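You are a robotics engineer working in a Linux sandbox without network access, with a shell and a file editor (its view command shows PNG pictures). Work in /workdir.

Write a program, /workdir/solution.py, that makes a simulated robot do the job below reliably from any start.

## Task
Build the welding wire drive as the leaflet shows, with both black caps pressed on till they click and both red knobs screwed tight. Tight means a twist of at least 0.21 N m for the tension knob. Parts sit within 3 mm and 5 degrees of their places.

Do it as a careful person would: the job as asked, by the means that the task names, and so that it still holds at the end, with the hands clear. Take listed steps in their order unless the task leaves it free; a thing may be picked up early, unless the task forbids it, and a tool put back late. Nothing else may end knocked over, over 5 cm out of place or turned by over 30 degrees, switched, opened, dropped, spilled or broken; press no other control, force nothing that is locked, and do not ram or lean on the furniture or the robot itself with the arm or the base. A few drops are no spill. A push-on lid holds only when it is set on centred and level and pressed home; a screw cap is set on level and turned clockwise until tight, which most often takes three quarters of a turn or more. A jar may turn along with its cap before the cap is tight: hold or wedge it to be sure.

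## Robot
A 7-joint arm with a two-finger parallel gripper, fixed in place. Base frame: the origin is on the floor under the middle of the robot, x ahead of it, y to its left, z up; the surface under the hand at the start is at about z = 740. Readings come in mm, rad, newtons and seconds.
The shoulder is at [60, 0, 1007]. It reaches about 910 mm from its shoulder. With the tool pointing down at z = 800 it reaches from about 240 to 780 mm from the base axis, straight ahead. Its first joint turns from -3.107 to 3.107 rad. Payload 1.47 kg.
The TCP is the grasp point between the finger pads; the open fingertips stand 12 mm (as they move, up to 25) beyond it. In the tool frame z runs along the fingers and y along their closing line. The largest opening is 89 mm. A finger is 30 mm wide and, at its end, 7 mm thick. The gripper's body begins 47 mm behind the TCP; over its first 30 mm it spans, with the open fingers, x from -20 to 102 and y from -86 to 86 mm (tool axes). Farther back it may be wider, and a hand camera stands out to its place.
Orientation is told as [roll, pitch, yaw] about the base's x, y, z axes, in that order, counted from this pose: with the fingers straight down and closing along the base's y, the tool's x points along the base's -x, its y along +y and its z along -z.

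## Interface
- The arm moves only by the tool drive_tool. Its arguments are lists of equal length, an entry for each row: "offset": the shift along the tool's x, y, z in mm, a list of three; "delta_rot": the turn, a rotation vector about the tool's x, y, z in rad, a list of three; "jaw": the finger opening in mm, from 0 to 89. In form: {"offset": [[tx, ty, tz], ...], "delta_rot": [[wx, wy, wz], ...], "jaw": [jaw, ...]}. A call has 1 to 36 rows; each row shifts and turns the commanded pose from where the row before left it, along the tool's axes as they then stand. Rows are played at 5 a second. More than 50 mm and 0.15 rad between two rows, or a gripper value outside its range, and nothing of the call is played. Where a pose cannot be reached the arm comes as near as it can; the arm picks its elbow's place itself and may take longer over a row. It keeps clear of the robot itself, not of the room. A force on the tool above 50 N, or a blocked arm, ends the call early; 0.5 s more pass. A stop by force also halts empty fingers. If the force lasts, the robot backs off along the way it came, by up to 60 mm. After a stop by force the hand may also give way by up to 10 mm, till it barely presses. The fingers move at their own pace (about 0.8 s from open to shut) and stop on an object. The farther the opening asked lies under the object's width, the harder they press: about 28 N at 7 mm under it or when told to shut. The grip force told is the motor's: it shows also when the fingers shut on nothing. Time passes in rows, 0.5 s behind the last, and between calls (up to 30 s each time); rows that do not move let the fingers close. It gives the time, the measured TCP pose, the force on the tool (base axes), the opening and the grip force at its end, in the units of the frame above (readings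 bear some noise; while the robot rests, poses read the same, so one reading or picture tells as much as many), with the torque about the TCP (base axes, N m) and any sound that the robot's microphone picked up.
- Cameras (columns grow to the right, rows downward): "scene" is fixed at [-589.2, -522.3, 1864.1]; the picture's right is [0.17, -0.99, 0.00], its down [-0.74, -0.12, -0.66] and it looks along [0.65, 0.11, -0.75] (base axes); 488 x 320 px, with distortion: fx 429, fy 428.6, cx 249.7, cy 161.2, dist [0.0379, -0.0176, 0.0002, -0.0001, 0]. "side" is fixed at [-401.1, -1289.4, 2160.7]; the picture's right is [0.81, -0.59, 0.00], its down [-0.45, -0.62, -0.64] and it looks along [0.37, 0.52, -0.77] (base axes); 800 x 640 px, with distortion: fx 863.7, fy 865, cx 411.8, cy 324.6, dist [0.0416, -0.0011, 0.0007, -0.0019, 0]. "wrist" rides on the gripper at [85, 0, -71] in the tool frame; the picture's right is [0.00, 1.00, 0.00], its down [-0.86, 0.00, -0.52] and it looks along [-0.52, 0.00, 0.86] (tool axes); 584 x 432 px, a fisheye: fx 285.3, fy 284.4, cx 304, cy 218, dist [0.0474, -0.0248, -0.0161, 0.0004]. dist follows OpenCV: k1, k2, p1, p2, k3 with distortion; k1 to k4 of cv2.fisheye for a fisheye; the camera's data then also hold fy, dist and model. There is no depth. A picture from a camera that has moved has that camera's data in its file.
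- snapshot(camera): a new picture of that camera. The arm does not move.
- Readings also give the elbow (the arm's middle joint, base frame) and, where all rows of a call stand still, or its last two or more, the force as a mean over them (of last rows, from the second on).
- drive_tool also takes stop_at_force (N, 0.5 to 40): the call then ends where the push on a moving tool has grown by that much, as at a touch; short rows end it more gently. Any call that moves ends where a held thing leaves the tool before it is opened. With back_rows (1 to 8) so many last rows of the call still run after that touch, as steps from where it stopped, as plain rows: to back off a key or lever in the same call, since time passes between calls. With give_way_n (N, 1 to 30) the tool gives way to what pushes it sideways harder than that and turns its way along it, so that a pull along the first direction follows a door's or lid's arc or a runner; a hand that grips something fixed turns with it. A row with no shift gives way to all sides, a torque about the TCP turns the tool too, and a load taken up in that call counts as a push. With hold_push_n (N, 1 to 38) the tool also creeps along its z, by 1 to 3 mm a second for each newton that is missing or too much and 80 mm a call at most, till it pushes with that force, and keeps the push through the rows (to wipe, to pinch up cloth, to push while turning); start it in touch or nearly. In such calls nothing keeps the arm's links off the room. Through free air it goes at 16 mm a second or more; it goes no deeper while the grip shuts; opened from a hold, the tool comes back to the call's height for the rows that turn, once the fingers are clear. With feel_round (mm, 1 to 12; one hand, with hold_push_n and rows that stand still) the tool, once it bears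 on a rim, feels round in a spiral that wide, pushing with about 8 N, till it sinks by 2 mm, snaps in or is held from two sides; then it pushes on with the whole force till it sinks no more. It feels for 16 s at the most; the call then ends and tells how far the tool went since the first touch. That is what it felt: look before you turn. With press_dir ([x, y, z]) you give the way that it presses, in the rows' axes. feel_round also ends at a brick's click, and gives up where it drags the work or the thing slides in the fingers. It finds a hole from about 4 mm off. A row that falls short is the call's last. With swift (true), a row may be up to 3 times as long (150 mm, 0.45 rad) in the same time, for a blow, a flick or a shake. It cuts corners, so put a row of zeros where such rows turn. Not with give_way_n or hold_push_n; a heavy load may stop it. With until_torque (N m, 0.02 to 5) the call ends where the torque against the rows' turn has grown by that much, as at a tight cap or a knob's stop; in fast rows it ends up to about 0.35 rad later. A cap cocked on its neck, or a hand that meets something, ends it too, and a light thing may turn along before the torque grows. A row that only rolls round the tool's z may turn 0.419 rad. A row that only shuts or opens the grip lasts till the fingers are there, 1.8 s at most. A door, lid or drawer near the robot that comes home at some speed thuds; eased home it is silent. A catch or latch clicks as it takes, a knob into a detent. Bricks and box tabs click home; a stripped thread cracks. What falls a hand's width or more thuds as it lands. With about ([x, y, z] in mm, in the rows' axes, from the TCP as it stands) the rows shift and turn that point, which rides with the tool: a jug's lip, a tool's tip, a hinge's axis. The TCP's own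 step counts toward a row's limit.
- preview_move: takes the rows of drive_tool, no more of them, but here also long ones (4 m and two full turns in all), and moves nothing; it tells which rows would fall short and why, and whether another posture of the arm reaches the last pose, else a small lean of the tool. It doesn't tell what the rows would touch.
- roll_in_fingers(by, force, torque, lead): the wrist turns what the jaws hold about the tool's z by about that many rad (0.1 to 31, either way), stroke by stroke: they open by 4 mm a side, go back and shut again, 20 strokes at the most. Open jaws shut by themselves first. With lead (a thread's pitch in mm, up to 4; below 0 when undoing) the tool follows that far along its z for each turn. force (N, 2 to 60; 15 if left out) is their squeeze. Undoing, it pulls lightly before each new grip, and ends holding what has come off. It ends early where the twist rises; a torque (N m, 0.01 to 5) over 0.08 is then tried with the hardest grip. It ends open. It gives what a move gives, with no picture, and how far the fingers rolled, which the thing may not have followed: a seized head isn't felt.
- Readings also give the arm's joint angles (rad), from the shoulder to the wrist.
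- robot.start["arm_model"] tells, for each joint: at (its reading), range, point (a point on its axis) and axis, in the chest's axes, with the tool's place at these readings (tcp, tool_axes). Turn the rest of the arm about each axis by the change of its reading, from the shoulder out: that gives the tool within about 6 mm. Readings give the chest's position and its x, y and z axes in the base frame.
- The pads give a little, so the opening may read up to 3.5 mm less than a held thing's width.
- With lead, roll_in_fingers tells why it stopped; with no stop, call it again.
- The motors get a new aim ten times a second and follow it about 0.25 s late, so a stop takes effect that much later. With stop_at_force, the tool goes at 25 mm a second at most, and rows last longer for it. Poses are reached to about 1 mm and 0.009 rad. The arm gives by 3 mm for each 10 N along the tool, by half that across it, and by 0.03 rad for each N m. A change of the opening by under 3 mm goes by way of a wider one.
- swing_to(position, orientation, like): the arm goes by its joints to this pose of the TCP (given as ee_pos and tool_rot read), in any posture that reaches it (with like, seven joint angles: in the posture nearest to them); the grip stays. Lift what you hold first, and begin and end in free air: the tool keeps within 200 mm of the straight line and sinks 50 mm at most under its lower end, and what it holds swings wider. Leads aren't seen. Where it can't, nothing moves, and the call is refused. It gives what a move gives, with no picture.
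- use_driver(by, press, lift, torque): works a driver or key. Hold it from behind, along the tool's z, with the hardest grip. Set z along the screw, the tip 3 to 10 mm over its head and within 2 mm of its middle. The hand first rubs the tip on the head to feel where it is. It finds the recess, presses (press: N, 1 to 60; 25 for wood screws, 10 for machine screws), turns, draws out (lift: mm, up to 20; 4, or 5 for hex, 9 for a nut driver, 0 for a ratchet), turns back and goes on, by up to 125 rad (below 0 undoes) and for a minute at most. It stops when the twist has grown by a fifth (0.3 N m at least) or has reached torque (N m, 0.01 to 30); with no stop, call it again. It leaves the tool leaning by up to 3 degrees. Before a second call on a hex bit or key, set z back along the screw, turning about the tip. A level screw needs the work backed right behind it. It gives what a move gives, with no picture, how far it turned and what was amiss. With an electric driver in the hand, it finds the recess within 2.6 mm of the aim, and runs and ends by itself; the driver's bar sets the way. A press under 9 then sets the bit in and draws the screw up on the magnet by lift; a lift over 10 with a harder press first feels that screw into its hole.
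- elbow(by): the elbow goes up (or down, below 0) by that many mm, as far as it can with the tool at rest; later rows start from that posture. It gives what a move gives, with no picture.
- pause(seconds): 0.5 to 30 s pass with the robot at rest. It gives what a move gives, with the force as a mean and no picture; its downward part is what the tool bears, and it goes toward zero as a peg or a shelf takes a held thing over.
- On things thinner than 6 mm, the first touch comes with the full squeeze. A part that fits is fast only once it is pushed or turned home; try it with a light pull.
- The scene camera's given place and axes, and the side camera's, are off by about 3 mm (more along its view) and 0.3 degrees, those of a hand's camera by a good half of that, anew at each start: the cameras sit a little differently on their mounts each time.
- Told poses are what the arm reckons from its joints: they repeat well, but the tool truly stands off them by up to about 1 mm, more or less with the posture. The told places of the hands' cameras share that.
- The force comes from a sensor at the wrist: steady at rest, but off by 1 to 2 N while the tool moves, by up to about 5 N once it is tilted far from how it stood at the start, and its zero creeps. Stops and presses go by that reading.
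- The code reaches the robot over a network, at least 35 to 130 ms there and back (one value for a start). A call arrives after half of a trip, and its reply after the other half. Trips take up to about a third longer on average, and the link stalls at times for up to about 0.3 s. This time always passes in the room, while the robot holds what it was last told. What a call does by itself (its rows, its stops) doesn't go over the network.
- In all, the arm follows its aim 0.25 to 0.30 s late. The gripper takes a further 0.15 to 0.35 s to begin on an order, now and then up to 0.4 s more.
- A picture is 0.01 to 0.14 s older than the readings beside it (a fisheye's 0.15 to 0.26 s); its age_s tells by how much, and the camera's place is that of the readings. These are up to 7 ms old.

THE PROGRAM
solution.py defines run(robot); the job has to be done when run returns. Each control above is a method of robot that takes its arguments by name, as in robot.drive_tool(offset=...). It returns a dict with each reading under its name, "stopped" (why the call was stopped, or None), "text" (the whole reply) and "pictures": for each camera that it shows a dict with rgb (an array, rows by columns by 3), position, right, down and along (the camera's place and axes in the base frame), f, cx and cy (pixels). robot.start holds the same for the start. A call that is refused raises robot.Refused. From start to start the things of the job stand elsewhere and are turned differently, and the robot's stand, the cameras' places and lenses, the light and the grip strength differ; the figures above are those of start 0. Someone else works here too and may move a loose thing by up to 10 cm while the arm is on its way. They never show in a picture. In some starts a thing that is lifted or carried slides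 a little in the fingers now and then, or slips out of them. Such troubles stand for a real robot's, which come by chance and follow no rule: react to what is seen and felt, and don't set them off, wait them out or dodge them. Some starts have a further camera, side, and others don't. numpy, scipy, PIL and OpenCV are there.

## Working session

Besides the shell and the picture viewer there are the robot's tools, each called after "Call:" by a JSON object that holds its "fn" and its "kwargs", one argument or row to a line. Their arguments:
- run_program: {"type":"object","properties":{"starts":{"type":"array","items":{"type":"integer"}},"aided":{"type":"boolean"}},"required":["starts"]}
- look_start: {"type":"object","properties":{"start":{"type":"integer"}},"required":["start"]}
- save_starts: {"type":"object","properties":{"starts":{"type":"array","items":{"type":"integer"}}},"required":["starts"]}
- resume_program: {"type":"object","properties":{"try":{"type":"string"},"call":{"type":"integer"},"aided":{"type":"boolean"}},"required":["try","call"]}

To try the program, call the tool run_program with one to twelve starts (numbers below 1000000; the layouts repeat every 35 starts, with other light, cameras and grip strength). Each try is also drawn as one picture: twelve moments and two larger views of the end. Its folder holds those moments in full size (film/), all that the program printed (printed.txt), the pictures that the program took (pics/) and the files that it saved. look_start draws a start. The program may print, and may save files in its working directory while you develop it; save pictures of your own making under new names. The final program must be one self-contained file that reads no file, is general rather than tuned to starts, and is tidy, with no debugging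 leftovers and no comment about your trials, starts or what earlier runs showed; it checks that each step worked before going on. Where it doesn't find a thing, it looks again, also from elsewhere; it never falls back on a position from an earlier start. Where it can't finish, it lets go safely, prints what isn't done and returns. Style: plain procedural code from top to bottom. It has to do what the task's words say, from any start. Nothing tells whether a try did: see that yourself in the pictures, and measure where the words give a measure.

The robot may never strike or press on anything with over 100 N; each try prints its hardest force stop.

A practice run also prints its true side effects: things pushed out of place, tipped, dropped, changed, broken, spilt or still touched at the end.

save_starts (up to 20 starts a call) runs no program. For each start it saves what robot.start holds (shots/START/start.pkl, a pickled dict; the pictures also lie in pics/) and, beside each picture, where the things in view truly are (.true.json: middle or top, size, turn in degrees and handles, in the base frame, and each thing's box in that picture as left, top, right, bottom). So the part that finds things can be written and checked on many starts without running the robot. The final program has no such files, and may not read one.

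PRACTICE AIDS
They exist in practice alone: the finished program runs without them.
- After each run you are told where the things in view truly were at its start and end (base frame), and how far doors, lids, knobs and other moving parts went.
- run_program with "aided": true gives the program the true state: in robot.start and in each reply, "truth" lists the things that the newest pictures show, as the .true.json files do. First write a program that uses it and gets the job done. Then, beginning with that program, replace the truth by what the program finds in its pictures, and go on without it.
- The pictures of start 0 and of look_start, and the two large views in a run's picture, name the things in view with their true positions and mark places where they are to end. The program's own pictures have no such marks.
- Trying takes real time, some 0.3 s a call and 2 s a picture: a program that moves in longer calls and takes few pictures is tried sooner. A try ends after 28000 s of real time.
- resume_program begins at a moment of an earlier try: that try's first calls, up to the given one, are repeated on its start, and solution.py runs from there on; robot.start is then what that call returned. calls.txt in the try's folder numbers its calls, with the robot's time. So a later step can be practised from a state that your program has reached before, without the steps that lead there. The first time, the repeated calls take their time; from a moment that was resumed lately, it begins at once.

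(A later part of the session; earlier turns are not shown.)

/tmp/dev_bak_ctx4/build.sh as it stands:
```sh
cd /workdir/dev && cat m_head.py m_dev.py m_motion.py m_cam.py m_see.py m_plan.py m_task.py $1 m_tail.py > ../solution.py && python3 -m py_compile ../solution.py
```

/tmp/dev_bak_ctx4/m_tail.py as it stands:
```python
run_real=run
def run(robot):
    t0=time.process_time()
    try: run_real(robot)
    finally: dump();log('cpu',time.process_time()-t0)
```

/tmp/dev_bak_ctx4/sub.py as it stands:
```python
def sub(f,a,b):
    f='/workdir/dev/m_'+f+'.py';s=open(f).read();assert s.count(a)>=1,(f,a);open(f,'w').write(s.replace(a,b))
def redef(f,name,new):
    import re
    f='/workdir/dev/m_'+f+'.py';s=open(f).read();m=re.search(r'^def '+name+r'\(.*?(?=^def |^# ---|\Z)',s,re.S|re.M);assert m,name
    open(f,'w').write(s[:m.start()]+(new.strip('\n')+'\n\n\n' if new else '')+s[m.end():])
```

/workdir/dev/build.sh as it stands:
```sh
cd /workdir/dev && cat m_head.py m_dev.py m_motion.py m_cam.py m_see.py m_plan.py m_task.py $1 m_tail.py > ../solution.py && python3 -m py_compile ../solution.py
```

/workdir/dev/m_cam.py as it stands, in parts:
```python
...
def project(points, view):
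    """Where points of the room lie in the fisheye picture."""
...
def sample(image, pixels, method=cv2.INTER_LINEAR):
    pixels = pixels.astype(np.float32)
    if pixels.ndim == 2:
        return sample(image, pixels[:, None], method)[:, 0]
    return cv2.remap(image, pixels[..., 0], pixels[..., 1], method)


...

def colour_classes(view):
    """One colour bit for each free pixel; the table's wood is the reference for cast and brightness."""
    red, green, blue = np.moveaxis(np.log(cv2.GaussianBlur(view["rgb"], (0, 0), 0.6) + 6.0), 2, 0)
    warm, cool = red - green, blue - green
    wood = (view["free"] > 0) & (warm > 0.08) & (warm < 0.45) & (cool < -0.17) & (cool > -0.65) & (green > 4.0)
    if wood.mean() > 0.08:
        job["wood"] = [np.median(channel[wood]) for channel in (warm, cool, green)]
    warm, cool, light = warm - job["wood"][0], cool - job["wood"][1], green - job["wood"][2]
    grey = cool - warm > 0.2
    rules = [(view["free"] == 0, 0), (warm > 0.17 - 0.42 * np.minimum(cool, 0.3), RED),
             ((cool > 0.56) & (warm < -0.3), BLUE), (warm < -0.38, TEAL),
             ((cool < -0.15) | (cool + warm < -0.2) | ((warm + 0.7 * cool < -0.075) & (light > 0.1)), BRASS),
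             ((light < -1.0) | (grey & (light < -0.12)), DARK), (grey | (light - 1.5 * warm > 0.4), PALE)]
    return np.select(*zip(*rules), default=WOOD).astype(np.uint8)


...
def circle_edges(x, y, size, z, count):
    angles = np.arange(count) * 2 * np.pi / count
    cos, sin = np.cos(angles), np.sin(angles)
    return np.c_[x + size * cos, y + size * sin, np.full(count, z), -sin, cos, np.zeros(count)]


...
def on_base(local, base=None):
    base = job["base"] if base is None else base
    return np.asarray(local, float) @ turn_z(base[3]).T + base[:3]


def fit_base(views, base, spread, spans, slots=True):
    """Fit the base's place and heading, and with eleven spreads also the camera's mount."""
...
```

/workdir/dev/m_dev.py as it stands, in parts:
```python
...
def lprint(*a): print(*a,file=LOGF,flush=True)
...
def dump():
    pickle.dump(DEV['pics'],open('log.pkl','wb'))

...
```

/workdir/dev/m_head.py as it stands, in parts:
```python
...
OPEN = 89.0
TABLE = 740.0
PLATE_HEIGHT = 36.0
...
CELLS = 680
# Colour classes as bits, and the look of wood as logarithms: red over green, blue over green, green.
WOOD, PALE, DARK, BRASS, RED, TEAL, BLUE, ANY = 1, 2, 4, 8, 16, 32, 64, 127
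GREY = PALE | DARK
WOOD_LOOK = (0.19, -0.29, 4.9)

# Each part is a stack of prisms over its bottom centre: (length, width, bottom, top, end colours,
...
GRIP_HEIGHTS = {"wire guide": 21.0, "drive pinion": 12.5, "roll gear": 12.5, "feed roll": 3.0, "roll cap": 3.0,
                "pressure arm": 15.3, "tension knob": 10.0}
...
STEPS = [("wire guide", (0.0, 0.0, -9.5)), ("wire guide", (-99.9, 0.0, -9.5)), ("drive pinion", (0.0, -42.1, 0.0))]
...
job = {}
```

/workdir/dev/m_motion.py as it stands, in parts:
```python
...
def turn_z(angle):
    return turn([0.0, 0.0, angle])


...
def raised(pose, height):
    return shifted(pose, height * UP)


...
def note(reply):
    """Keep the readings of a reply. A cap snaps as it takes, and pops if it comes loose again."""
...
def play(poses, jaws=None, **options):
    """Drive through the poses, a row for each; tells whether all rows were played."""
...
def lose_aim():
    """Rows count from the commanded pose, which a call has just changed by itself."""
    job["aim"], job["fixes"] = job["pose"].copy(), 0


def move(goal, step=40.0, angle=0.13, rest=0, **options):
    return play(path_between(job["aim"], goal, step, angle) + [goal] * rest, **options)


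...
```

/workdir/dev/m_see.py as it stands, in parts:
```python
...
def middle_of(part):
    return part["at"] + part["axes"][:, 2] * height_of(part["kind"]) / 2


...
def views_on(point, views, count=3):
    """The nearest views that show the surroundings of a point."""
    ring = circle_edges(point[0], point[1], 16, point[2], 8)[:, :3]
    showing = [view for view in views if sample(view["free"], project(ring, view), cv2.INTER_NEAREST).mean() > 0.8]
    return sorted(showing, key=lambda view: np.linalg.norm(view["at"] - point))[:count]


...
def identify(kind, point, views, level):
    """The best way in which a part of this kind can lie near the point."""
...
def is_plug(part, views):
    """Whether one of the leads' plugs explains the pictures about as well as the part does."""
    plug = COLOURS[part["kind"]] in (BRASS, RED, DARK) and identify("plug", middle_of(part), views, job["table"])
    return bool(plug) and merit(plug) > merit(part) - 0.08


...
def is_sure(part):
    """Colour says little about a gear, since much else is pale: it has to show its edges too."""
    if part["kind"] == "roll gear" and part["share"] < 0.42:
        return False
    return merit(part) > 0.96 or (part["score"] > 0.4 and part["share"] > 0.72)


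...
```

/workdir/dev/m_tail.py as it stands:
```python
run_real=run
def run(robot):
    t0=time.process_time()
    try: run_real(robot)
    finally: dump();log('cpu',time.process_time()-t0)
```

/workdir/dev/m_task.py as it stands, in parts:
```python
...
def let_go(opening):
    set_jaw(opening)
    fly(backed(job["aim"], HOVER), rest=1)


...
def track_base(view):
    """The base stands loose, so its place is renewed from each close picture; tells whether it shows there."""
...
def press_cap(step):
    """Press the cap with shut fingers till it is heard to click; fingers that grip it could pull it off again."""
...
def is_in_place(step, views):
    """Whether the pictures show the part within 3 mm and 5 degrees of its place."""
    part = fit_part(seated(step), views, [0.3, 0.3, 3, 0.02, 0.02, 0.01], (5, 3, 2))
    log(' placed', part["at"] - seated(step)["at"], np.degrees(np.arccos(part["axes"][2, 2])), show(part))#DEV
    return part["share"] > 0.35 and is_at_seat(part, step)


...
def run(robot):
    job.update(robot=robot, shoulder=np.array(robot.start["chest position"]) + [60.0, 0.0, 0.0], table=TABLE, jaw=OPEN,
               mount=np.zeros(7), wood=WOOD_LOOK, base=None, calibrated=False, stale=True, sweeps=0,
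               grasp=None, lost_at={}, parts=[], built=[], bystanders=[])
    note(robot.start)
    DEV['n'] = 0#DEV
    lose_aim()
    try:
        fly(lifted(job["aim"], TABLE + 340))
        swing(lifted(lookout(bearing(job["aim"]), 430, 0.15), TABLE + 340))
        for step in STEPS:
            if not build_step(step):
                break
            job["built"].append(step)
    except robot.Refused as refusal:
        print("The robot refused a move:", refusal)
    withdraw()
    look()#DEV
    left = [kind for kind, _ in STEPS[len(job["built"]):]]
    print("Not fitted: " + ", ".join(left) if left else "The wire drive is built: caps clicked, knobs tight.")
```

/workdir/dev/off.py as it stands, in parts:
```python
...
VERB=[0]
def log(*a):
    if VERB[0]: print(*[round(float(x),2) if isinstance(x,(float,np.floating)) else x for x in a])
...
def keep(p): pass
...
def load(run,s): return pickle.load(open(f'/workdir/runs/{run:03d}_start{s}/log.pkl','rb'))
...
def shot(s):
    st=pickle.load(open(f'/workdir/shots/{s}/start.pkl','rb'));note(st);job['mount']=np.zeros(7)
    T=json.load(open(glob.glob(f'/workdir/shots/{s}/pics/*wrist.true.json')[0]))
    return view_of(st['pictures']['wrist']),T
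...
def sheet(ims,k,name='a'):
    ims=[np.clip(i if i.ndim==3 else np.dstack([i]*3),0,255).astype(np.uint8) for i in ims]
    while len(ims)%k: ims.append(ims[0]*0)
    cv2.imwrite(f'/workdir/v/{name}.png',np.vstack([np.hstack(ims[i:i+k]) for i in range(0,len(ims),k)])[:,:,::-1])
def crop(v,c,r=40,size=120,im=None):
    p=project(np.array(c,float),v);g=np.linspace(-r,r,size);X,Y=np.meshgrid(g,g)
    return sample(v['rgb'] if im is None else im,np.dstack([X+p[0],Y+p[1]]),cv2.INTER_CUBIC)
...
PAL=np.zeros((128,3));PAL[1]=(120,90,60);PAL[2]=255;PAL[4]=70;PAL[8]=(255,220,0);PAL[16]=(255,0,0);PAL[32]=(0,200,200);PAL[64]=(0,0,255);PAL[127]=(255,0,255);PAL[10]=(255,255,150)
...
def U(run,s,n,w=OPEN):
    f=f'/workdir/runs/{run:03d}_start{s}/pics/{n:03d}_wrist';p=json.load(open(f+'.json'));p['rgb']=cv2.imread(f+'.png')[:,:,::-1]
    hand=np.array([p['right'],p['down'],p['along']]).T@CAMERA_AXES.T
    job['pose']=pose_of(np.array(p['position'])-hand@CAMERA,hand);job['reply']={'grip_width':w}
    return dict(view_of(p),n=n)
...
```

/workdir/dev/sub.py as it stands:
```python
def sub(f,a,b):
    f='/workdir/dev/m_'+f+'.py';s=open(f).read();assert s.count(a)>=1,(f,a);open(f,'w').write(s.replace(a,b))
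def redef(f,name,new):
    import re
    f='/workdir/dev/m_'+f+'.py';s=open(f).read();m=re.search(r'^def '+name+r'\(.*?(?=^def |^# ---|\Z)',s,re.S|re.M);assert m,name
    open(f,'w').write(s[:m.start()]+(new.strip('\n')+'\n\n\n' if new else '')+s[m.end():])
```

View /workdir/v/a.png

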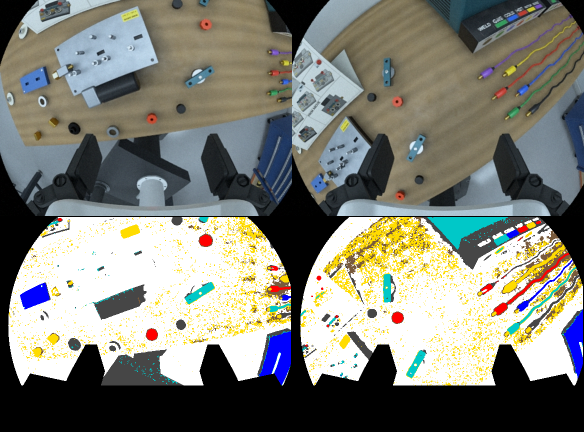

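Call:
{"fn": "save_starts", "kwargs": {
  "starts": [2000,2001,2002,2003,2004,2005,2006,2007,2008,2009,2010,2011,2012,2013,2014,2015,2016,2017,2018,102]
}}

```text
shots/2000: start.pkl, pics/000_scene.true.json, pics/000_wrist.true.json, pics/000_side.true.json
shots/2001: start.pkl, pics/000_scene.true.json, pics/000_wrist.true.json, pics/000_side.true.json
shots/2002: start.pkl, pics/000_scene.true.json, pics/000_wrist.true.json, pics/000_side.true.json
shots/2003: start.pkl, pics/000_scene.true.json, pics/000_wrist.true.json, pics/000_side.true.json
shots/2004: start.pkl, pics/000_scene.true.json, pics/000_wrist.true.json, pics/000_side.true.json
shots/2005: start.pkl, pics/000_scene.true.json, pics/000_wrist.true.json, pics/000_side.true.json
shots/2006: start.pkl, pics/000_scene.true.json, pics/000_wrist.true.json, pics/000_side.true.json
shots/2007: start.pkl, pics/000_scene.true.json, pics/000_wrist.true.json, pics/000_side.true.json
shots/2008: start.pkl, pics/000_scene.true.json, pics/000_wrist.true.json, pics/000_side.true.json
shots/2009: start.pkl, pics/000_scene.true.json, pics/000_wrist.true.json, pics/000_side.true.json
shots/2010: start.pkl, pics/000_scene.true.json, pics/000_wrist.true.json, pics/000_side.true.json
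shots/2011: start.pkl, pics/000_scene.true.json, pics/000_wrist.true.json, pics/000_side.true.json
shots/2012: start.pkl, pics/000_scene.true.json, pics/000_wrist.true.json, pics/000_side.true.json
shots/2013: start.pkl, pics/000_scene.true.json, pics/000_wrist.true.json, pics/000_side.true.json
shots/2014: start.pkl, pics/000_scene.true.json, pics/000_wrist.true.json, pics/000_side.true.json
shots/2015: start.pkl, pics/000_scene.true.json, pics/000_wrist.true.json, pics/000_side.true.json
shots/2016: start.pkl, pics/000_scene.true.json, pics/000_wrist.true.json, pics/000_side.true.json
shots/2017: start.pkl, pics/000_scene.true.json, pics/000_wrist.true.json, pics/000_side.true.json
shots/2018: start.pkl, pics/000_scene.true.json, pics/000_wrist.true.json, pics/000_side.true.json
shots/102: start.pkl, pics/000_scene.true.json, pics/000_wrist.true.json, pics/000_side.true.json
```

```bash
cd /workdir; python3 -c "
import json,glob
d=json.load(open(glob.glob('shots/21/pics/*wrist.true.json')[0]));print(type(d),list(d)[:5]);print(str(d)[:400])"
```

```text
<class 'dict'> ['time_s', 'things']
{'time_s': 0.0, 'things': [{'name': 'wire drive base', 'centre': [361.0, 398.0, 783.0], 'size': [275.0, 202.0, 86.0], 'yaw': -131.0, 'tilt': 0, 'foot_top_z': [740.0, 826.0], 'box': [416, -83, 618, 173]}, {'name': 'drive pinion', 'centre': [245.0, 680.0, 752.0], 'size': [43.0, 43.0, 24.0], 'yaw': 156.0, 'tilt': 0, 'foot_top_z': [740.0, 764.0]}, {'name': 'wire guide', 'centre': [156.0, 605.0, 757.0]
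```

Call:
{"fn": "save_starts", "kwargs": {
  "starts": [2019,2020,2021,2022,2023,2024,2025,2026,2027,2028,2029,2030,2031,2032,2033,2034,2035,2036,2037,2038]
}}

```text
shots/2019: start.pkl, pics/000_scene.true.json, pics/000_wrist.true.json, pics/000_side.true.json
shots/2020: start.pkl, pics/000_scene.true.json, pics/000_wrist.true.json, pics/000_side.true.json
shots/2021: start.pkl, pics/000_scene.true.json, pics/000_wrist.true.json, pics/000_side.true.json
shots/2022: start.pkl, pics/000_scene.true.json, pics/000_wrist.true.json, pics/000_side.true.json
shots/2023: start.pkl, pics/000_scene.true.json, pics/000_wrist.true.json, pics/000_side.true.json
shots/2024: start.pkl, pics/000_scene.true.json, pics/000_wrist.true.json, pics/000_side.true.json
shots/2025: start.pkl, pics/000_scene.true.json, pics/000_wrist.true.json, pics/000_side.true.json
shots/2026: start.pkl, pics/000_scene.true.json, pics/000_wrist.true.json, pics/000_side.true.json
shots/2027: start.pkl, pics/000_scene.true.json, pics/000_wrist.true.json, pics/000_side.true.json
shots/2028: start.pkl, pics/000_scene.true.json, pics/000_wrist.true.json, pics/000_side.true.json
shots/2029: start.pkl, pics/000_scene.true.json, pics/000_wrist.true.json, pics/000_side.true.json
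shots/2030: start.pkl, pics/000_scene.true.json, pics/000_wrist.true.json, pics/000_side.true.json
shots/2031: start.pkl, pics/000_scene.true.json, pics/000_wrist.true.json, pics/000_side.true.json
shots/2032: start.pkl, pics/000_scene.true.json, pics/000_wrist.true.json, pics/000_side.true.json
shots/2033: start.pkl, pics/000_scene.true.json, pics/000_wrist.true.json, pics/000_side.true.json
shots/2034: start.pkl, pics/000_scene.true.json, pics/000_wrist.true.json, pics/000_side.true.json
shots/2035: start.pkl, pics/000_scene.true.json, pics/000_wrist.true.json, pics/000_side.true.json
shots/2036: start.pkl, pics/000_scene.true.json, pics/000_wrist.true.json, pics/000_side.true.json
shots/2037: start.pkl, pics/000_scene.true.json, pics/000_wrist.true.json, pics/000_side.true.json
shots/2038: start.pkl, pics/000_scene.true.json, pics/000_wrist.true.json, pics/000_side.true.json
```

Call:
{"fn": "save_starts", "kwargs": {
  "starts": [2039,2040,2041,2042,2043,2044,2045,2046,2047,2048,2049,2050,2051,2052,2053,2054,2055,2056,2057,2058]
}}

```text
shots/2039: start.pkl, pics/000_scene.true.json, pics/000_wrist.true.json, pics/000_side.true.json
shots/2040: start.pkl, pics/000_scene.true.json, pics/000_wrist.true.json, pics/000_side.true.json
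shots/2041: start.pkl, pics/000_scene.true.json, pics/000_wrist.true.json, pics/000_side.true.json
shots/2042: start.pkl, pics/000_scene.true.json, pics/000_wrist.true.json, pics/000_side.true.json
shots/2043: start.pkl, pics/000_scene.true.json, pics/000_wrist.true.json, pics/000_side.true.json
shots/2044: start.pkl, pics/000_scene.true.json, pics/000_wrist.true.json, pics/000_side.true.json
shots/2045: start.pkl, pics/000_scene.true.json, pics/000_wrist.true.json, pics/000_side.true.json
shots/2046: start.pkl, pics/000_scene.true.json, pics/000_wrist.true.json, pics/000_side.true.json
shots/2047: start.pkl, pics/000_scene.true.json, pics/000_wrist.true.json, pics/000_side.true.json
shots/2048: start.pkl, pics/000_scene.true.json, pics/000_wrist.true.json, pics/000_side.true.json
shots/2049: start.pkl, pics/000_scene.true.json, pics/000_wrist.true.json, pics/000_side.true.json
shots/2050: start.pkl, pics/000_scene.true.json, pics/000_wrist.true.json, pics/000_side.true.json
shots/2051: start.pkl, pics/000_scene.true.json, pics/000_wrist.true.json, pics/000_side.true.json
shots/2052: start.pkl, pics/000_scene.true.json, pics/000_wrist.true.json, pics/000_side.true.json
shots/2053: start.pkl, pics/000_scene.true.json, pics/000_wrist.true.json, pics/000_side.true.json
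shots/2054: start.pkl, pics/000_scene.true.json, pics/000_wrist.true.json, pics/000_side.true.json
shots/2055: start.pkl, pics/000_scene.true.json, pics/000_wrist.true.json, pics/000_side.true.json
shots/2056: start.pkl, pics/000_scene.true.json, pics/000_wrist.true.json, pics/000_side.true.json
shots/2057: start.pkl, pics/000_scene.true.json, pics/000_wrist.true.json, pics/000_side.true.json
shots/2058: start.pkl, pics/000_scene.true.json, pics/000_wrist.true.json, pics/000_side.true.json
```

Call:
{"fn": "save_starts", "kwargs": {
  "starts": [2059,2060,2061,2062,2063,2064,2065,2066,2067,2068,2069,2070,2071,2072,2073,2074,2075,2076,2077,2078]
}}

```text
shots/2059: start.pkl, pics/000_scene.true.json, pics/000_wrist.true.json, pics/000_side.true.json
shots/2060: start.pkl, pics/000_scene.true.json, pics/000_wrist.true.json, pics/000_side.true.json
shots/2061: start.pkl, pics/000_scene.true.json, pics/000_wrist.true.json, pics/000_side.true.json
shots/2062: start.pkl, pics/000_scene.true.json, pics/000_wrist.true.json, pics/000_side.true.json
shots/2063: start.pkl, pics/000_scene.true.json, pics/000_wrist.true.json, pics/000_side.true.json
shots/2064: start.pkl, pics/000_scene.true.json, pics/000_wrist.true.json, pics/000_side.true.json
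shots/2065: start.pkl, pics/000_scene.true.json, pics/000_wrist.true.json, pics/000_side.true.json
shots/2066: start.pkl, pics/000_scene.true.json, pics/000_wrist.true.json, pics/000_side.true.json
shots/2067: start.pkl, pics/000_scene.true.json, pics/000_wrist.true.json, pics/000_side.true.json
shots/2068: start.pkl, pics/000_scene.true.json, pics/000_wrist.true.json, pics/000_side.true.json
shots/2069: start.pkl, pics/000_scene.true.json, pics/000_wrist.true.json, pics/000_side.true.json
shots/2070: start.pkl, pics/000_scene.true.json, pics/000_wrist.true.json, pics/000_side.true.json
shots/2071: start.pkl, pics/000_scene.true.json, pics/000_wrist.true.json, pics/000_side.true.json
shots/2072: start.pkl, pics/000_scene.true.json, pics/000_wrist.true.json, pics/000_side.true.json
shots/2073: start.pkl, pics/000_scene.true.json, pics/000_wrist.true.json, pics/000_side.true.json
shots/2074: start.pkl, pics/000_scene.true.json, pics/000_wrist.true.json, pics/000_side.true.json
shots/2075: start.pkl, pics/000_scene.true.json, pics/000_wrist.true.json, pics/000_side.true.json
shots/2076: start.pkl, pics/000_scene.true.json, pics/000_wrist.true.json, pics/000_side.true.json
shots/2077: start.pkl, pics/000_scene.true.json, pics/000_wrist.true.json, pics/000_side.true.json
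shots/2078: start.pkl, pics/000_scene.true.json, pics/000_wrist.true.json, pics/000_side.true.json
```

```bash
cd /workdir && cat > dev/t29.py <<'E'
exec(open('/workdir/dev/off.py').read())
def lg(px):
    r,g,b=np.log(np.median(px,axis=0)+6);return np.array([r-g,b-g,g])
R=[];ims={}
for s in sorted(int(x) for x in os.listdir('/workdir/shots')):
    v,T=shot(s);P=[t['centre'] for t in T['things'] if t['name'] in GRIP_HEIGHTS]
    px=project(np.vstack([circle_edges(c[0],c[1],45,740,40)[:,:3] for c in P]),v);ok=sample(v['free'],px,cv2.INTER_NEAREST)>0
    if ok.sum()<40: continue
    w=lg(sample(v['rgb'],px)[ok]);g=lg(v['rgb'][415:428,250:350].reshape(-1,3));R.append(np.r_[s,w,g,w-g]);ims[s]=cv2.resize(v['rgb'],(194,144),interpolation=cv2.INTER_AREA)
R=np.array(R);pickle.dump(R,open('/tmp/wood.pkl','wb'));print(len(R));print(np.percentile(R[:,1:],[0,2,10,50,90,98,100],axis=0));print(R[:,1:].std(0))
E=[int(R[f(R[:,k]),0]) for k in (1,2,3,7,8) for f in (np.argmin,np.argmax)];print(E);sheet([ims[s] for s in E],5)
E
python3 dev/t29.py
```

```text
135
[[ 0.06 -0.37  4.73 -0.11 -0.1   4.74  0.1  -0.3  -0.43]
 [ 0.12 -0.35  4.78 -0.06 -0.08  4.77  0.11 -0.3  -0.38]
 [ 0.14 -0.32  4.91 -0.03 -0.05  4.91  0.15 -0.29 -0.3 ]
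 [ 0.18 -0.29  5.04  0.01 -0.02  5.14  0.18 -0.27 -0.1 ]
 [ 0.22 -0.24  5.16  0.05  0.03  5.33  0.19 -0.24  0.13]
 [ 0.23 -0.23  5.24  0.09  0.05  5.43  0.19 -0.22  0.21]
 [ 0.26 -0.2   5.26  0.16  0.06  5.54  0.21 -0.18  0.31]]
[0.03 0.03 0.1  0.04 0.03 0.17 0.02 0.02 0.16]
[2019, 2026, 12, 102, 2021, 700006, 2026, 2003, 2000, 11]
```

View /workdir/v/a.png

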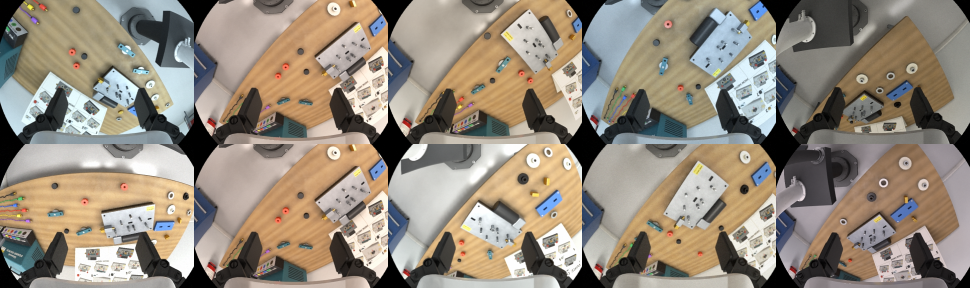

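```bash
cd /workdir && cat > /tmp/e.py <<'E'
exec(open('dev/sub.py').read())
sub('cam','''def colour_classes(view):
    """One colour bit for each free pixel; the table's wood is the reference for cast and brightness."""
    red, green, blue = np.moveaxis(np.log(cv2.GaussianBlur(view["rgb"], (0, 0), 0.6) + 6.0), 2, 0)
    warm, cool = red - green, blue - green
    wood = (view["free"] > 0) & (warm > 0.08) & (warm < 0.45) & (cool < -0.17) & (cool > -0.65) & (green > 4.0)
    if wood.mean() > 0.08:
        job["wood"] = [np.median(channel[wood]) for channel in (warm, cool, green)]
    warm, cool, light = warm - job["wood"][0], cool - job["wood"][1], green - job["wood"][2]
''','''def tones_of(rgb):
    """For each pixel, as logarithms: red over green, blue over green, and green."""
    red, green, blue = np.moveaxis(np.log(cv2.GaussianBlur(np.asarray(rgb, np.float32), (0, 0), 0.6) + 6.0), 2, 0)
    return np.dstack([red - green, blue - green, green])


def wood_tone(picture):
    """The table's tone in this light: it is the warmest large area in a picture from over it."""
    tones = tones_of(picture["rgb"]).reshape(-1, 3)
    tones = tones[tones[:, 2] > np.percentile(tones[:, 2], 75) - 0.9]
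    tint = tones[:, 0] - tones[:, 1]
    return np.median(tones[tint > np.percentile(tint, 88) - 0.15], axis=0)


def colour_classes(view):
    """One colour bit for each free pixel; the table's wood is the reference for cast and brightness."""
    tones = tones_of(view["rgb"])
    change = tones - job["first_wood"]
    wood = (view["free"] > 0) & ((change > [-0.1, -0.36, -1.0]) & (change < [0.27, 0.12, 1.0])).all(axis=2)
    if wood.mean() > 0.08:
        job["wood"] = np.median(tones[wood], axis=0)
    warm, cool, light = np.moveaxis(tones - job["wood"], 2, 0)
''')
sub('head','''# Colour classes as bits, and the look of wood as logarithms: red over green, blue over green, green.''','''# Colour classes, as bits.''')
sub('head','WOOD_LOOK = (0.19, -0.29, 4.9)\n','')
sub('task','''    job.update(robot=robot, shoulder=np.array(robot.start["chest position"]) + [60.0, 0.0, 0.0], table=TABLE, jaw=OPEN,
               mount=np.zeros(7), wood=WOOD_LOOK, base=None, calibrated=False, stale=True, sweeps=0,
''','''    wood = wood_tone(robot.start["pictures"]["wrist"])
    job.update(robot=robot, shoulder=np.array(robot.start["chest position"]) + [60.0, 0.0, 0.0], table=TABLE, jaw=OPEN,
               mount=np.zeros(7), first_wood=wood, wood=wood, base=None, calibrated=False, stale=True, sweeps=0,
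''')
s=open('dev/off.py').read()
s+='''
def setwood(d): job['first_wood']=job['wood']=wood_tone({'rgb':cv2.imread(d+'/pics/000_wrist.png')[:,:,::-1]})
_load=load
def load(run,s): setwood(f'/workdir/runs/{run:03d}_start{s}');return _load(run,s)
_shot=shot
def shot(s): setwood(f'/workdir/shots/{s}');return _shot(s)
_nums=nums
def nums(run,s): setwood(f'/workdir/runs/{run:03d}_start{s}');return _nums(run,s)
'''
open('dev/off.py','w').write(s)
E
python3 /tmp/e.py; cat > dev/t30.py <<'E'
exec(open('/workdir/dev/off.py').read())
R=pickle.load(open('/tmp/wood.pkl','rb'));E=[];out=[]
for r in R[int(sys.argv[1])::2]:
    s=int(r[0]);v,T=shot(s);E.append(np.r_[job['first_wood']-r[1:4],(v['colours']==WOOD).sum()/v['free'].sum()])
    for t in T['things']:
        c=np.array(t['centre'])
        if t['name'] in GRIP_HEIGHTS and views_on(c,[v]) and np.linalg.norm(c-v['at'])<470 and 'box' in t:
            p=identify(t['name'],c+[2,-2,0],[v],740);out.append((s,t['name'],c,bool(p) and is_sure(p) and not is_plug(p,[v]) and np.linalg.norm(middle_of(p)-c)<7,p))
print(np.percentile(E,[0,50,100],axis=0));pickle.dump(out,open(f'/tmp/det{sys.argv[1]}.pkl','wb'))
E
python3 dev/t30.py 0 & python3 dev/t30.py 1; wait; cat > dev/t31.py <<'E'
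exec(open('/workdir/dev/off.py').read())
o=pickle.load(open('/tmp/det0.pkl','rb'))+pickle.load(open('/tmp/det1.pkl','rb'));ims=[]
for k in GRIP_HEIGHTS:
    a=[x for x in o if x[1]==k];print(k,len(a),'bad',[(x[0],x[4] and '%.2f/%.2f'%(x[4]['score'],x[4]['share'])) for x in a if not x[3]])
    for x in [x for x in a if not x[3]][:6]:
        v,_=shot(x[0]);ims+=[crop(v,x[2],36,80),crop(v,x[2],36,80,PAL[v['colours']].astype(np.float32))]
sheet(ims,12)
E
python3 dev/t31.py
```

```text
[[-0.01 -0.03 -0.08  0.28]
 [-0.   -0.01 -0.01  0.48]
 [ 0.01  0.    0.05  0.66]]
[[-0.01 -0.03 -0.09  0.22]
 [-0.   -0.01 -0.02  0.45]
 [ 0.01  0.01  0.03  0.63]]
wire guide 108 bad [(2020, '0.37/0.59'), (2024, '0.86/0.59'), (2076, '0.85/0.75')]
drive pinion 50 bad []
roll gear 87 bad [(2059, '0.98/0.85')]
feed roll 86 bad []
roll cap 79 bad [(25, '0.72/0.54'), (2007, '0.78/0.56')]
pressure arm 84 bad []
tension knob 86 bad [(2036, '0.48/0.57'), (2062, '0.52/0.38'), (2072, '0.87/0.88'), (2065, '0.49/0.57')]
```

View /workdir/v/a.png

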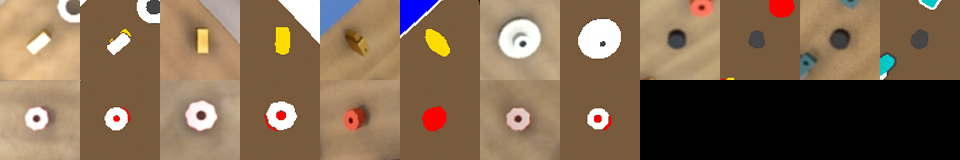

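```bash
cd /workdir; sed -n 186,216p runs/019_start104/calls.txt | awk '{printf "%s:%s%s ", $1,$2,substr($4,1,2)}'; cat > dev/t32.py <<'E'
exec(open('/workdir/dev/off.py').read())
nums(19,104);ims=[]
for n,c in ((188,[56,-482,748]),(195,[379,-281,835]),(215,[390,-295,800]),(408,[406,-311,790])):
    v=U(19,104,n);ims.append(crop(v,c,110,250))
sheet(ims,4)
E
python3 dev/t32.py
```

```text
186:365.1sn 187:367.1dr 188:368.4sw 189:368.5sn 190:370.6dr 191:370.7sn 192:373.1dr 193:373.2sn 194:375.3dr 195:375.4sn 196:377.5dr 197:377.6sn 198:379.7dr 199:379.8sn 200:385.7dr 201:385.8sn 202:387.9dr 203:387.9sn 204:390.0dr 205:390.1sn 206:392.3dr 207:392.4sn 208:417.9dr 209:418.0sn 210:422.0dr 211:422.1sn 212:424.2dr 213:424.3sn 214:428.2dr 215:428.3sn 216:441.4dr 
```

View /workdir/v/a.png

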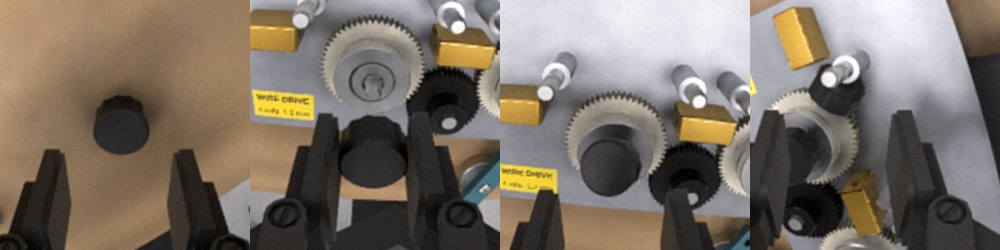

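```bash
cd /workdir; cat >> dev/off.py <<'E'
def calls(run,s,a,b):
    C=[l.split() for l in open(f'/workdir/runs/{run:03d}_start{s}/calls.txt')];N=iter(_nums(run,s));t=0;n=0;out=[]
    for c in C:
        if c[3]=='snapshot': n=next(N)
        if a<=n<=b: out.append(f'[{c[0]}=P{n}]' if c[3]=='snapshot' else '%s:%.1f'%(c[0],float(c[1])-t))
        t=float(c[1])
    print(*out)
E
cat > dev/t33.py <<'E'
exec(open('/workdir/dev/off.py').read());exec(open('/workdir/dev/m_task.py').read())
calls(19,104,188,215);calls(19,104,251,251);calls(19,104,291,311);calls(19,104,475,492)
N=nums(19,104);VERB[0]=1
def show(p): return '%s %.2f %.2f'%(middle_of(p),p['score'],p['share'])
A=[U(19,104,n) for n in N if 31<=n<41];y=np.radians(-137);job['base']=np.r_[np.array([368,-354,783])-turn_z(y)@[12.5,26,7],y]
values, share = fit_base(A, job["base"], [5, 5, 5, 0.05, 2, 2, 3, 0.004, 0.004, 0.004, 0.003], (9, 7, 4, 2, 2));print(share)
job.update(base=values[:4], mount=values[4:], table=values[2] - PLATE_HEIGHT,built=STEPS[:7],parts=[],bystanders=[])
for n,st in ((215,7),(311,7),(492,8)):
    v=U(19,104,n,40);track_base(v);print(n,is_in_place(STEPS[st],[v]))
for a in (241,282,336,368,398):
    vs=[U(19,104,n) for n in [n for n in N if n>=a][:4]];print(a,is_in_place(STEPS[7],vs))
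E
python3 dev/t33.py
```

```text
[161=P188] 162:1.0 163:2.3 164:1.4 165:2.3 166:4.7 [167=P195] 168:1.0 169:2.0 170:11.7 171:1.0 172:1.3 173:0.8 174:1.5 175:1.2 176:1.0 177:0.8 178:0.9 179:1.4 180:1.0 181:0.9 182:0.8 183:1.6 184:1.0 185:1.5 [186=P215] 187:2.0 188:1.3
[218=P251] 219:1.2 220:2.2 221:1.3 222:2.3 223:1.2 224:1.2 225:2.5 226:1.1
[256=P291] 257:1.0 258:1.0 259:2.3 260:1.4 261:2.4 262:4.8 [263=P299] 264:1.0 265:2.0 266:5.9 267:1.3 268:1.2 269:0.8 270:1.5 271:1.5 272:1.0 273:1.5 [274=P311] 275:1.9 276:1.0
[430=P475] 431:1.0 432:2.3 433:1.2 434:2.4 435:4.6 [436=P481] 437:1.0 438:2.0 439:8.2 440:1.4 441:1.3 442:0.8 443:1.5 444:1.5 445:1.1 446:1.4 [447=P492] 448:2.4
0.9526462395543176
 base [ 0.06  0.3  -0.18  0.  ] 1.0
 placed [0.22 0.28 1.62] 0.04 [ 379.42 -280.37  810.27] 0.58 0.37
215 True
 base [ 0.01 -0.17  0.23  0.  ] 0.99
 placed [-0.08 -0.06 -1.02] 0.42 [ 379.13 -280.94  807.86] 0.57 0.75
311 True
 base [-0.29  0.32  0.   -0.  ] 0.94
 placed [-0.14 -0.1  -1.29] 0.27 [ 313.17 -342.14  807.59] 0.54 0.71
492 True
 placed [0.43 0.02 1.11] 0.25 [ 379.43 -280.54  810.  ] 0.66 0.31
241 False
 placed [-0.28  0.39  1.35] 0.43 [ 378.76 -280.13  810.23] 0.33 0.35
282 True
 placed [ 0.02 -0.01 -1.28] 1.1 [ 379.06 -280.68  807.6 ] 0.73 0.64
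336 True
 placed [-0.07  0.04 -1.48] 1.26 [ 379.06 -280.56  807.4 ] 0.66 0.69
368 True
 placed [ 0.12 -0.1  -1.21] 0.47 [ 379.12 -280.69  807.67] 0.78 0.62
398 True
```

```bash
cd /workdir; cat > dev/x_cap.py <<'E'

def run(robot):
    wood = np.array([.18, -.28, 5.0])
    job.update(robot=robot, shoulder=np.array(robot.start["chest position"]) + [60.0, 0.0, 0.0], table=TABLE, jaw=14.3,
               mount=np.zeros(7), wood=wood, first_wood=wood, base=None, clicked=False)
    note(robot.start); lose_aim()
    def tr(tag):
        r = robot.snapshot(camera="wrist"); keep(r)
        lprint(tag, [(t["name"][-4:], t["centre"], t["tilt"], t["foot_top_z"]) for t in r["truth"] if np.linalg.norm(np.array(t["centre"][:2]) - [378, -280]) < 9])
    tr("start")
    move(raised(job["aim"], -42), stop_at_force=5); tr("down")
    play([job["aim"]] * 2, hold_push_n=10, feel_round=3); lose_aim(); tr("felt")
    move(raised(job["aim"], -6), stop_at_force=5); tr("down")
    let_go(34.3); tr("free")
    job["base"] = np.r_[0, 0, 776.0, np.radians(-137)]
    job["base"][:2] = np.array([379.2, -280.5]) - on_base(STEPS[7][1])[:2]
    press_cap(STEPS[7]); tr("pressed")
E
sh dev/build.sh x_cap.py
```

```text
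(no output)
```

Call:
{"fn": "resume_program", "kwargs": {
  "try": "019_start104",
  "call": 170,
  "aided": true
}}

```text
start 104: the program ran to its end; ended at 379 s after 27 calls; force stops 0; side effects: none; picture: runs/024_start104/film.png
truly, at the start (base frame, mm): wire drive base middle [368.0, -354.0, 783.0], turned -137.0 degrees; drive pinion middle [279.0, -216.0, 752.0], turned -162.0 degrees; wire guide middle [580.0, -299.0, 757.0], turned -38.0 degrees; roll gear middle [604.0, -37.0, 752.0], turned -119.0 degrees; feed roll middle [685.0, -207.0, 747.0], turned -179.0 degrees; pressure arm middle [215.0, -267.0, 752.0], turned -66.0 degrees; wire guide middle [347.0, -158.0, 757.0], turned -94.0 degrees; roll gear middle [509.0, -104.0, 752.0], turned -101.0 degrees; feed roll middle [398.0, -43.0, 747.0], turned -108.0 degrees; pressure arm middle [216.0, -536.0, 752.0], turned 160.0 degrees; roll cap middle [128.0, -629.0, 748.0], turned 158.0 degrees; tension knob middle [153.0, -402.0, 752.0], turned 51.0 degrees; roll cap middle [56.0, -482.0, 748.0], turned 24.0 degrees; tension knob middle [196.0, -715.0, 752.0], turned 129.0 degrees; leaflet middle [675.0, -462.0, 873.0], turned -144.0 degrees
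truly, at the end (base frame, mm): wire drive base middle [368.0, -354.0, 783.0], turned -137.0 degrees; drive pinion middle [330.0, -295.0, 788.0], turned -165.0 degrees; wire guide middle [359.0, -326.0, 784.0], turned -136.0 degrees; roll gear middle [312.0, -342.0, 788.0], turned -128.0 degrees; feed roll middle [378.0, -280.0, 793.0], turned 124.0 degrees; pressure arm middle [215.0, -267.0, 752.0], turned -66.0 degrees; wire guide middle [432.0, -258.0, 784.0], turned -136.0 degrees; roll gear middle [378.0, -280.0, 788.0], turned -130.0 degrees; feed roll middle [312.0, -342.0, 793.0], turned -127.0 degrees; pressure arm middle [216.0, -536.0, 752.0], turned 160.0 degrees; roll cap middle [128.0, -629.0, 748.0], turned 158.0 degrees; tension knob middle [153.0, -402.0, 752.0], turned 51.0 degrees; roll cap middle [386.0, -281.0, 815.0], turned 75.0 degrees; tension knob middle [196.0, -715.0, 752.0], turned 129.0 degrees; leaflet middle [675.0, -462.0, 873.0], turned -144.0 degrees
```

```bash
cd /workdir && sed 's/q \[[^]]*\]//; s/T \[[^]]*\]//' runs/020_start104/log.txt | grep -v err | cut -c1-330
```

```text
sed: can't read runs/020_start104/log.txt: No such file or directory
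```

```bash
cd /workdir && sed 's/q \[[^]]*\]//; s/T \[[^]]*\]//' runs/024_start104/log.txt | grep -v err | sed "s/('gear'[^)]*), ('roll'[^)]*)//" | cut -c1-300 | head -22; grep -h "FELT" -B1 runs/01[245]_*/log.txt | grep "w 26\.[0-9]" | sed 's/.*lower_onto[^[]*\[[^,]*,[^,]*,//; s/T \[.*q \[[^]]*\]//' | cut -c1-190 | head -24
```

```text
   . 1 348.3  [382.0, -285.0, 832.3] F [-0.7, -0.1, 0.9]  w 26.3 21.9  the tool went since the first touch: [-0.8, 0.0, -4.9] stopped in row 2: it sank and bears again, or is held from two sides; the commanded pose is now the measured one
start [('roll', [378.0, -280.0, 793.0], 0, [786.0, 800.0]), ('gear', [378.0, -280.0, 788.0], 0, [776.0, 801.0]), (' cap', [381.0, -283.0, 815.0], 33, [799.0, 831.0])]
   . 3 349.5  [382.1, -285.1, 832.4] F [-0.3, 0.0, 1.5]  w 26.3 21.7  stopped in row 1: touch
down [('roll', [378.0, -280.0, 793.0], 0, [786.0, 800.0]), ('gear', [378.0, -280.0, 788.0], 0, [776.0, 801.0]), (' cap', [381.0, -283.0, 815.0], 33, [799.0, 831.0])]
   . 5 357.3  [381.0, -284.5, 832.1] F [-0.1, 0.3, 1.2]  w 26.3 21.6  the tool went since the first touch: [-1.0, 0.5, -0.3] stopped in row 2: it sank and bears again, or is held from two sides; the commanded pose is now the measured one
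felt [('roll', [378.0, -280.0, 793.0], 0, [786.0, 800.0]), ('gear', [378.0, -280.0, 788.0], 0, [776.0, 801.0]), (' cap', [381.0, -283.0, 815.0], 31, [799.0, 831.0])]
   . 7 358.4  [381.0, -284.6, 832.2] F [-0.4, 0.2, 1.8]  w 26.3 21.9  stopped in row 1: touch
down [('roll', [378.0, -280.0, 793.0], 0, [786.0, 800.0]), ('gear', [378.0, -280.0, 788.0], 0, [776.0, 801.0]), (' cap', [381.0, -283.0, 815.0], 31, [799.0, 831.0])]
   . 9 359.8 set_jaw<let_go [381.0, -284.6, 832.2] F [-0.6, 0.1, 0.1]  w 34.7 0.1 
   . 10 361.0 fly<let_go [378.6, -284.9, 874.4] F [-0.4, 0.2, -0.3]  w 34.4 0.1 
free [('roll', [378.0, -280.0, 793.0], 0, [786.0, 800.0]), ('gear', [378.0, -280.0, 788.0], 0, [776.0, 801.0]), (' cap', [381.0, -283.0, 815.0], 29, [800.0, 831.0])]
   . 12 362.0 fly<press_cap [379.3, -280.0, 851.2] F [-0.5, -0.2, 0.1]  w 34.7 0.1 
   . 13 363.4 set_jaw<press_cap [378.9, -280.6, 852.6] F [-1.8, -0.3, 2.9]  w 0.0 18.6 
   . 14 364.7 press_cap [378.9, -281.1, 852.8] F [-1.6, -0.2, 2.0]  w 0.0 17.4  stopped in row 1: touch
   . 15 365.7 fly<press_cap [378.8, -280.4, 852.7] F [-1.1, -0.6, 2.5]  w 0.0 18.1 
   . 16 366.6 fly<press_cap [378.8, -280.3, 852.6] F [-1.3, -0.5, 2.6]  w 0.0 18.1 
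   . 17 367.4 set_jaw<press_cap [378.7, -280.3, 852.6] F [-1.6, -0.1, 2.8]  w 0.0 18.7 
   . 18 368.9 press_cap [379.6, -281.3, 853.0] F [-1.8, -0.1, 3.2]  w 0.0 17.8  stopped in row 1: touch
   . 19 369.9 fly<press_cap [379.6, -280.2, 852.8] F [-0.1, 0.2, 3.0]  w 0.0 18.0 
   . 20 370.9 fly<press_cap [379.4, -280.2, 852.7] F [-0.2, 0.0, 2.9]  w 0.0 17.9 
   . 21 371.8 fly<press_cap [379.6, -280.2, 852.7] F [-1.0, 0.3, 3.4]  w 0.0 17.8 
   . 22 372.6 set_jaw<press_cap [379.7, -280.2, 852.7] F [-1.3, 0.1, 3.3]  w 0.0 17.7 
 828.8] F [0.5, 0.2, 0.6]  the tool went since the first touch: [-1.0, 0.6, -8.6] heard: snap stopped in row 2: it sank and bears again, or is held from two sides; the commanded pose is now 
 829.4] F [-0.6, -0.1, 1.3]  the tool went since the first touch: [-0.2, 2.5, -10.0] heard: snap stopped in row 2: it sank and bears again, or is held from two sides; the commanded pose is n
 828.8] F [0.1, 0.1, 0.3]  the tool went since the first touch: [-2.6, -0.2, -10.1] heard: snap stopped in row 2: it sank and bears again, or is held from two sides; the commanded pose is no
 829.0] F [-0.4, 1.2, 0.3]  the tool went since the first touch: [-0.5, 0.1, -1.0] heard: snap stopped in row 2: it sank and bears again, or is held from two sides; the commanded pose is now
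 830.6] F [0.9, 0.9, 0.1]  the tool went since the first touch: [1.6, 2.2, -10.1] heard: snap stopped in row 2: it sank and bears again, or is held from two sides; the commanded pose is now 
 830.4] F [-0.4, 0.1, 0.2]  the tool went since the first touch: [-0.9, -0.3, -8.7] heard: snap stopped in row 2: it sank and bears again, or is held from two sides; the commanded pose is no
 829.5] F [-0.5, -0.1, 0.0]  the tool went since the first touch: [-0.3, 0.2, -1.0] heard: snap stopped in row 2: it sank and bears again, or is held from two sides; the commanded pose is no
 830.5] F [0.0, 0.0, 1.4]  the tool went since the first touch: [0.2, 0.1, -1.1] heard: snap stopped in row 2: it sank and bears again, or is held from two sides; the commanded pose is now t
 830.8] F [-0.5, -0.1, 2.0]  the tool went since the first touch: [-0.8, -0.4, -6.8] stopped in row 2: it sank and bears again, or is held from two sides; the commanded pose is now the measu
 831.3] F [0.7, -0.2, -0.2]  the tool went since the first touch: [-1.0, -0.9, -5.4] stopped in row 2: it sank and bears again, or is held from two sides; the commanded pose is now the measu
 829.9] F [-0.3, -1.2, 1.0]  the tool went since the first touch: [-0.2, -0.1, -1.0] heard: snap stopped in row 2: it sank and bears again, or is held from two sides; the commanded pose is n
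 829.6] F [-0.8, -0.8, 0.3]  the tool went since the first touch: [-0.3, -0.1, -1.0] heard: snap stopped in row 2: it sank and bears again, or is held from two sides; the commanded pose is n
 831.5] F [0.1, -0.2, 0.5]  the tool went since the first touch: [-0.2, -0.2, -1.1] heard: snap stopped in row 2: it sank and bears again, or is held from two sides; the commanded pose is no
 827.7] F [0.2, -0.7, 0.8]  the tool went since the first touch: [-4.0, -3.5, -10.1] heard: snap stopped in row 2: it sank and bears again, or is held from two sides; the commanded pose is n
 828.7] F [1.5, -0.9, 0.4]  the tool went since the first touch: [-1.0, 1.0, -9.1] heard: snap stopped in row 2: it sank and bears again, or is held from two sides; the commanded pose is now
 829.7] F [-0.1, 0.4, 0.8]  the tool went since the first touch: [-1.5, -0.4, -8.4] heard: snap stopped in row 2: it sank and bears again, or is held from two sides; the commanded pose is no
 829.8] F [0.8, 0.7, 1.1]  the tool went since the first touch: [-0.9, -0.4, -8.3] heard: snap stopped in row 2: it sank and bears again, or is held from two sides; the commanded pose is now
 829.4] F [0.6, -0.2, 1.2]  the tool went since the first touch: [-2.6, -2.3, -10.0] heard: snap stopped in row 2: it sank and bears again, or is held from two sides; the commanded pose is n
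 829.3] F [-1.2, -0.4, 1.0]  the tool went since the first touch: [-0.2, -0.1, -1.0] heard: snap stopped in row 2: it sank and bears again, or is held from two sides; the commanded pose is n
 831.3] F [-1.3, 0.6, 1.9]  the tool went since the first touch: [-2.4, -2.4, -7.8] stopped in row 2: it sank and bears again, or is held from two sides; the commanded pose is now the measur
 830.1] F [-0.4, 1.0, 0.0]  the tool went since the first touch: [-1.1, -1.0, -9.3] heard: snap stopped in row 2: it sank and bears again, or is held from two sides; the commanded pose is no
 830.7] F [-0.7, -0.1, 2.5]  the tool went since the first touch: [-1.5, 2.4, -7.7] stopped in row 2: it sank and bears again, or is held from two sides; the commanded pose is now the measur
 831.2] F [-0.4, -0.3, 2.4]  the tool went since the first touch: [-3.5, -0.3, -8.6] stopped in row 2: it sank and bears again, or is held from two sides; the commanded pose is now the measu
 830.4] F [0.2, 0.7, 0.7]  the tool went since the first touch: [-3.2, 0.7, -10.1] heard: snap stopped in row 2: it sank and bears again, or is held from two sides; the commanded pose is now
```

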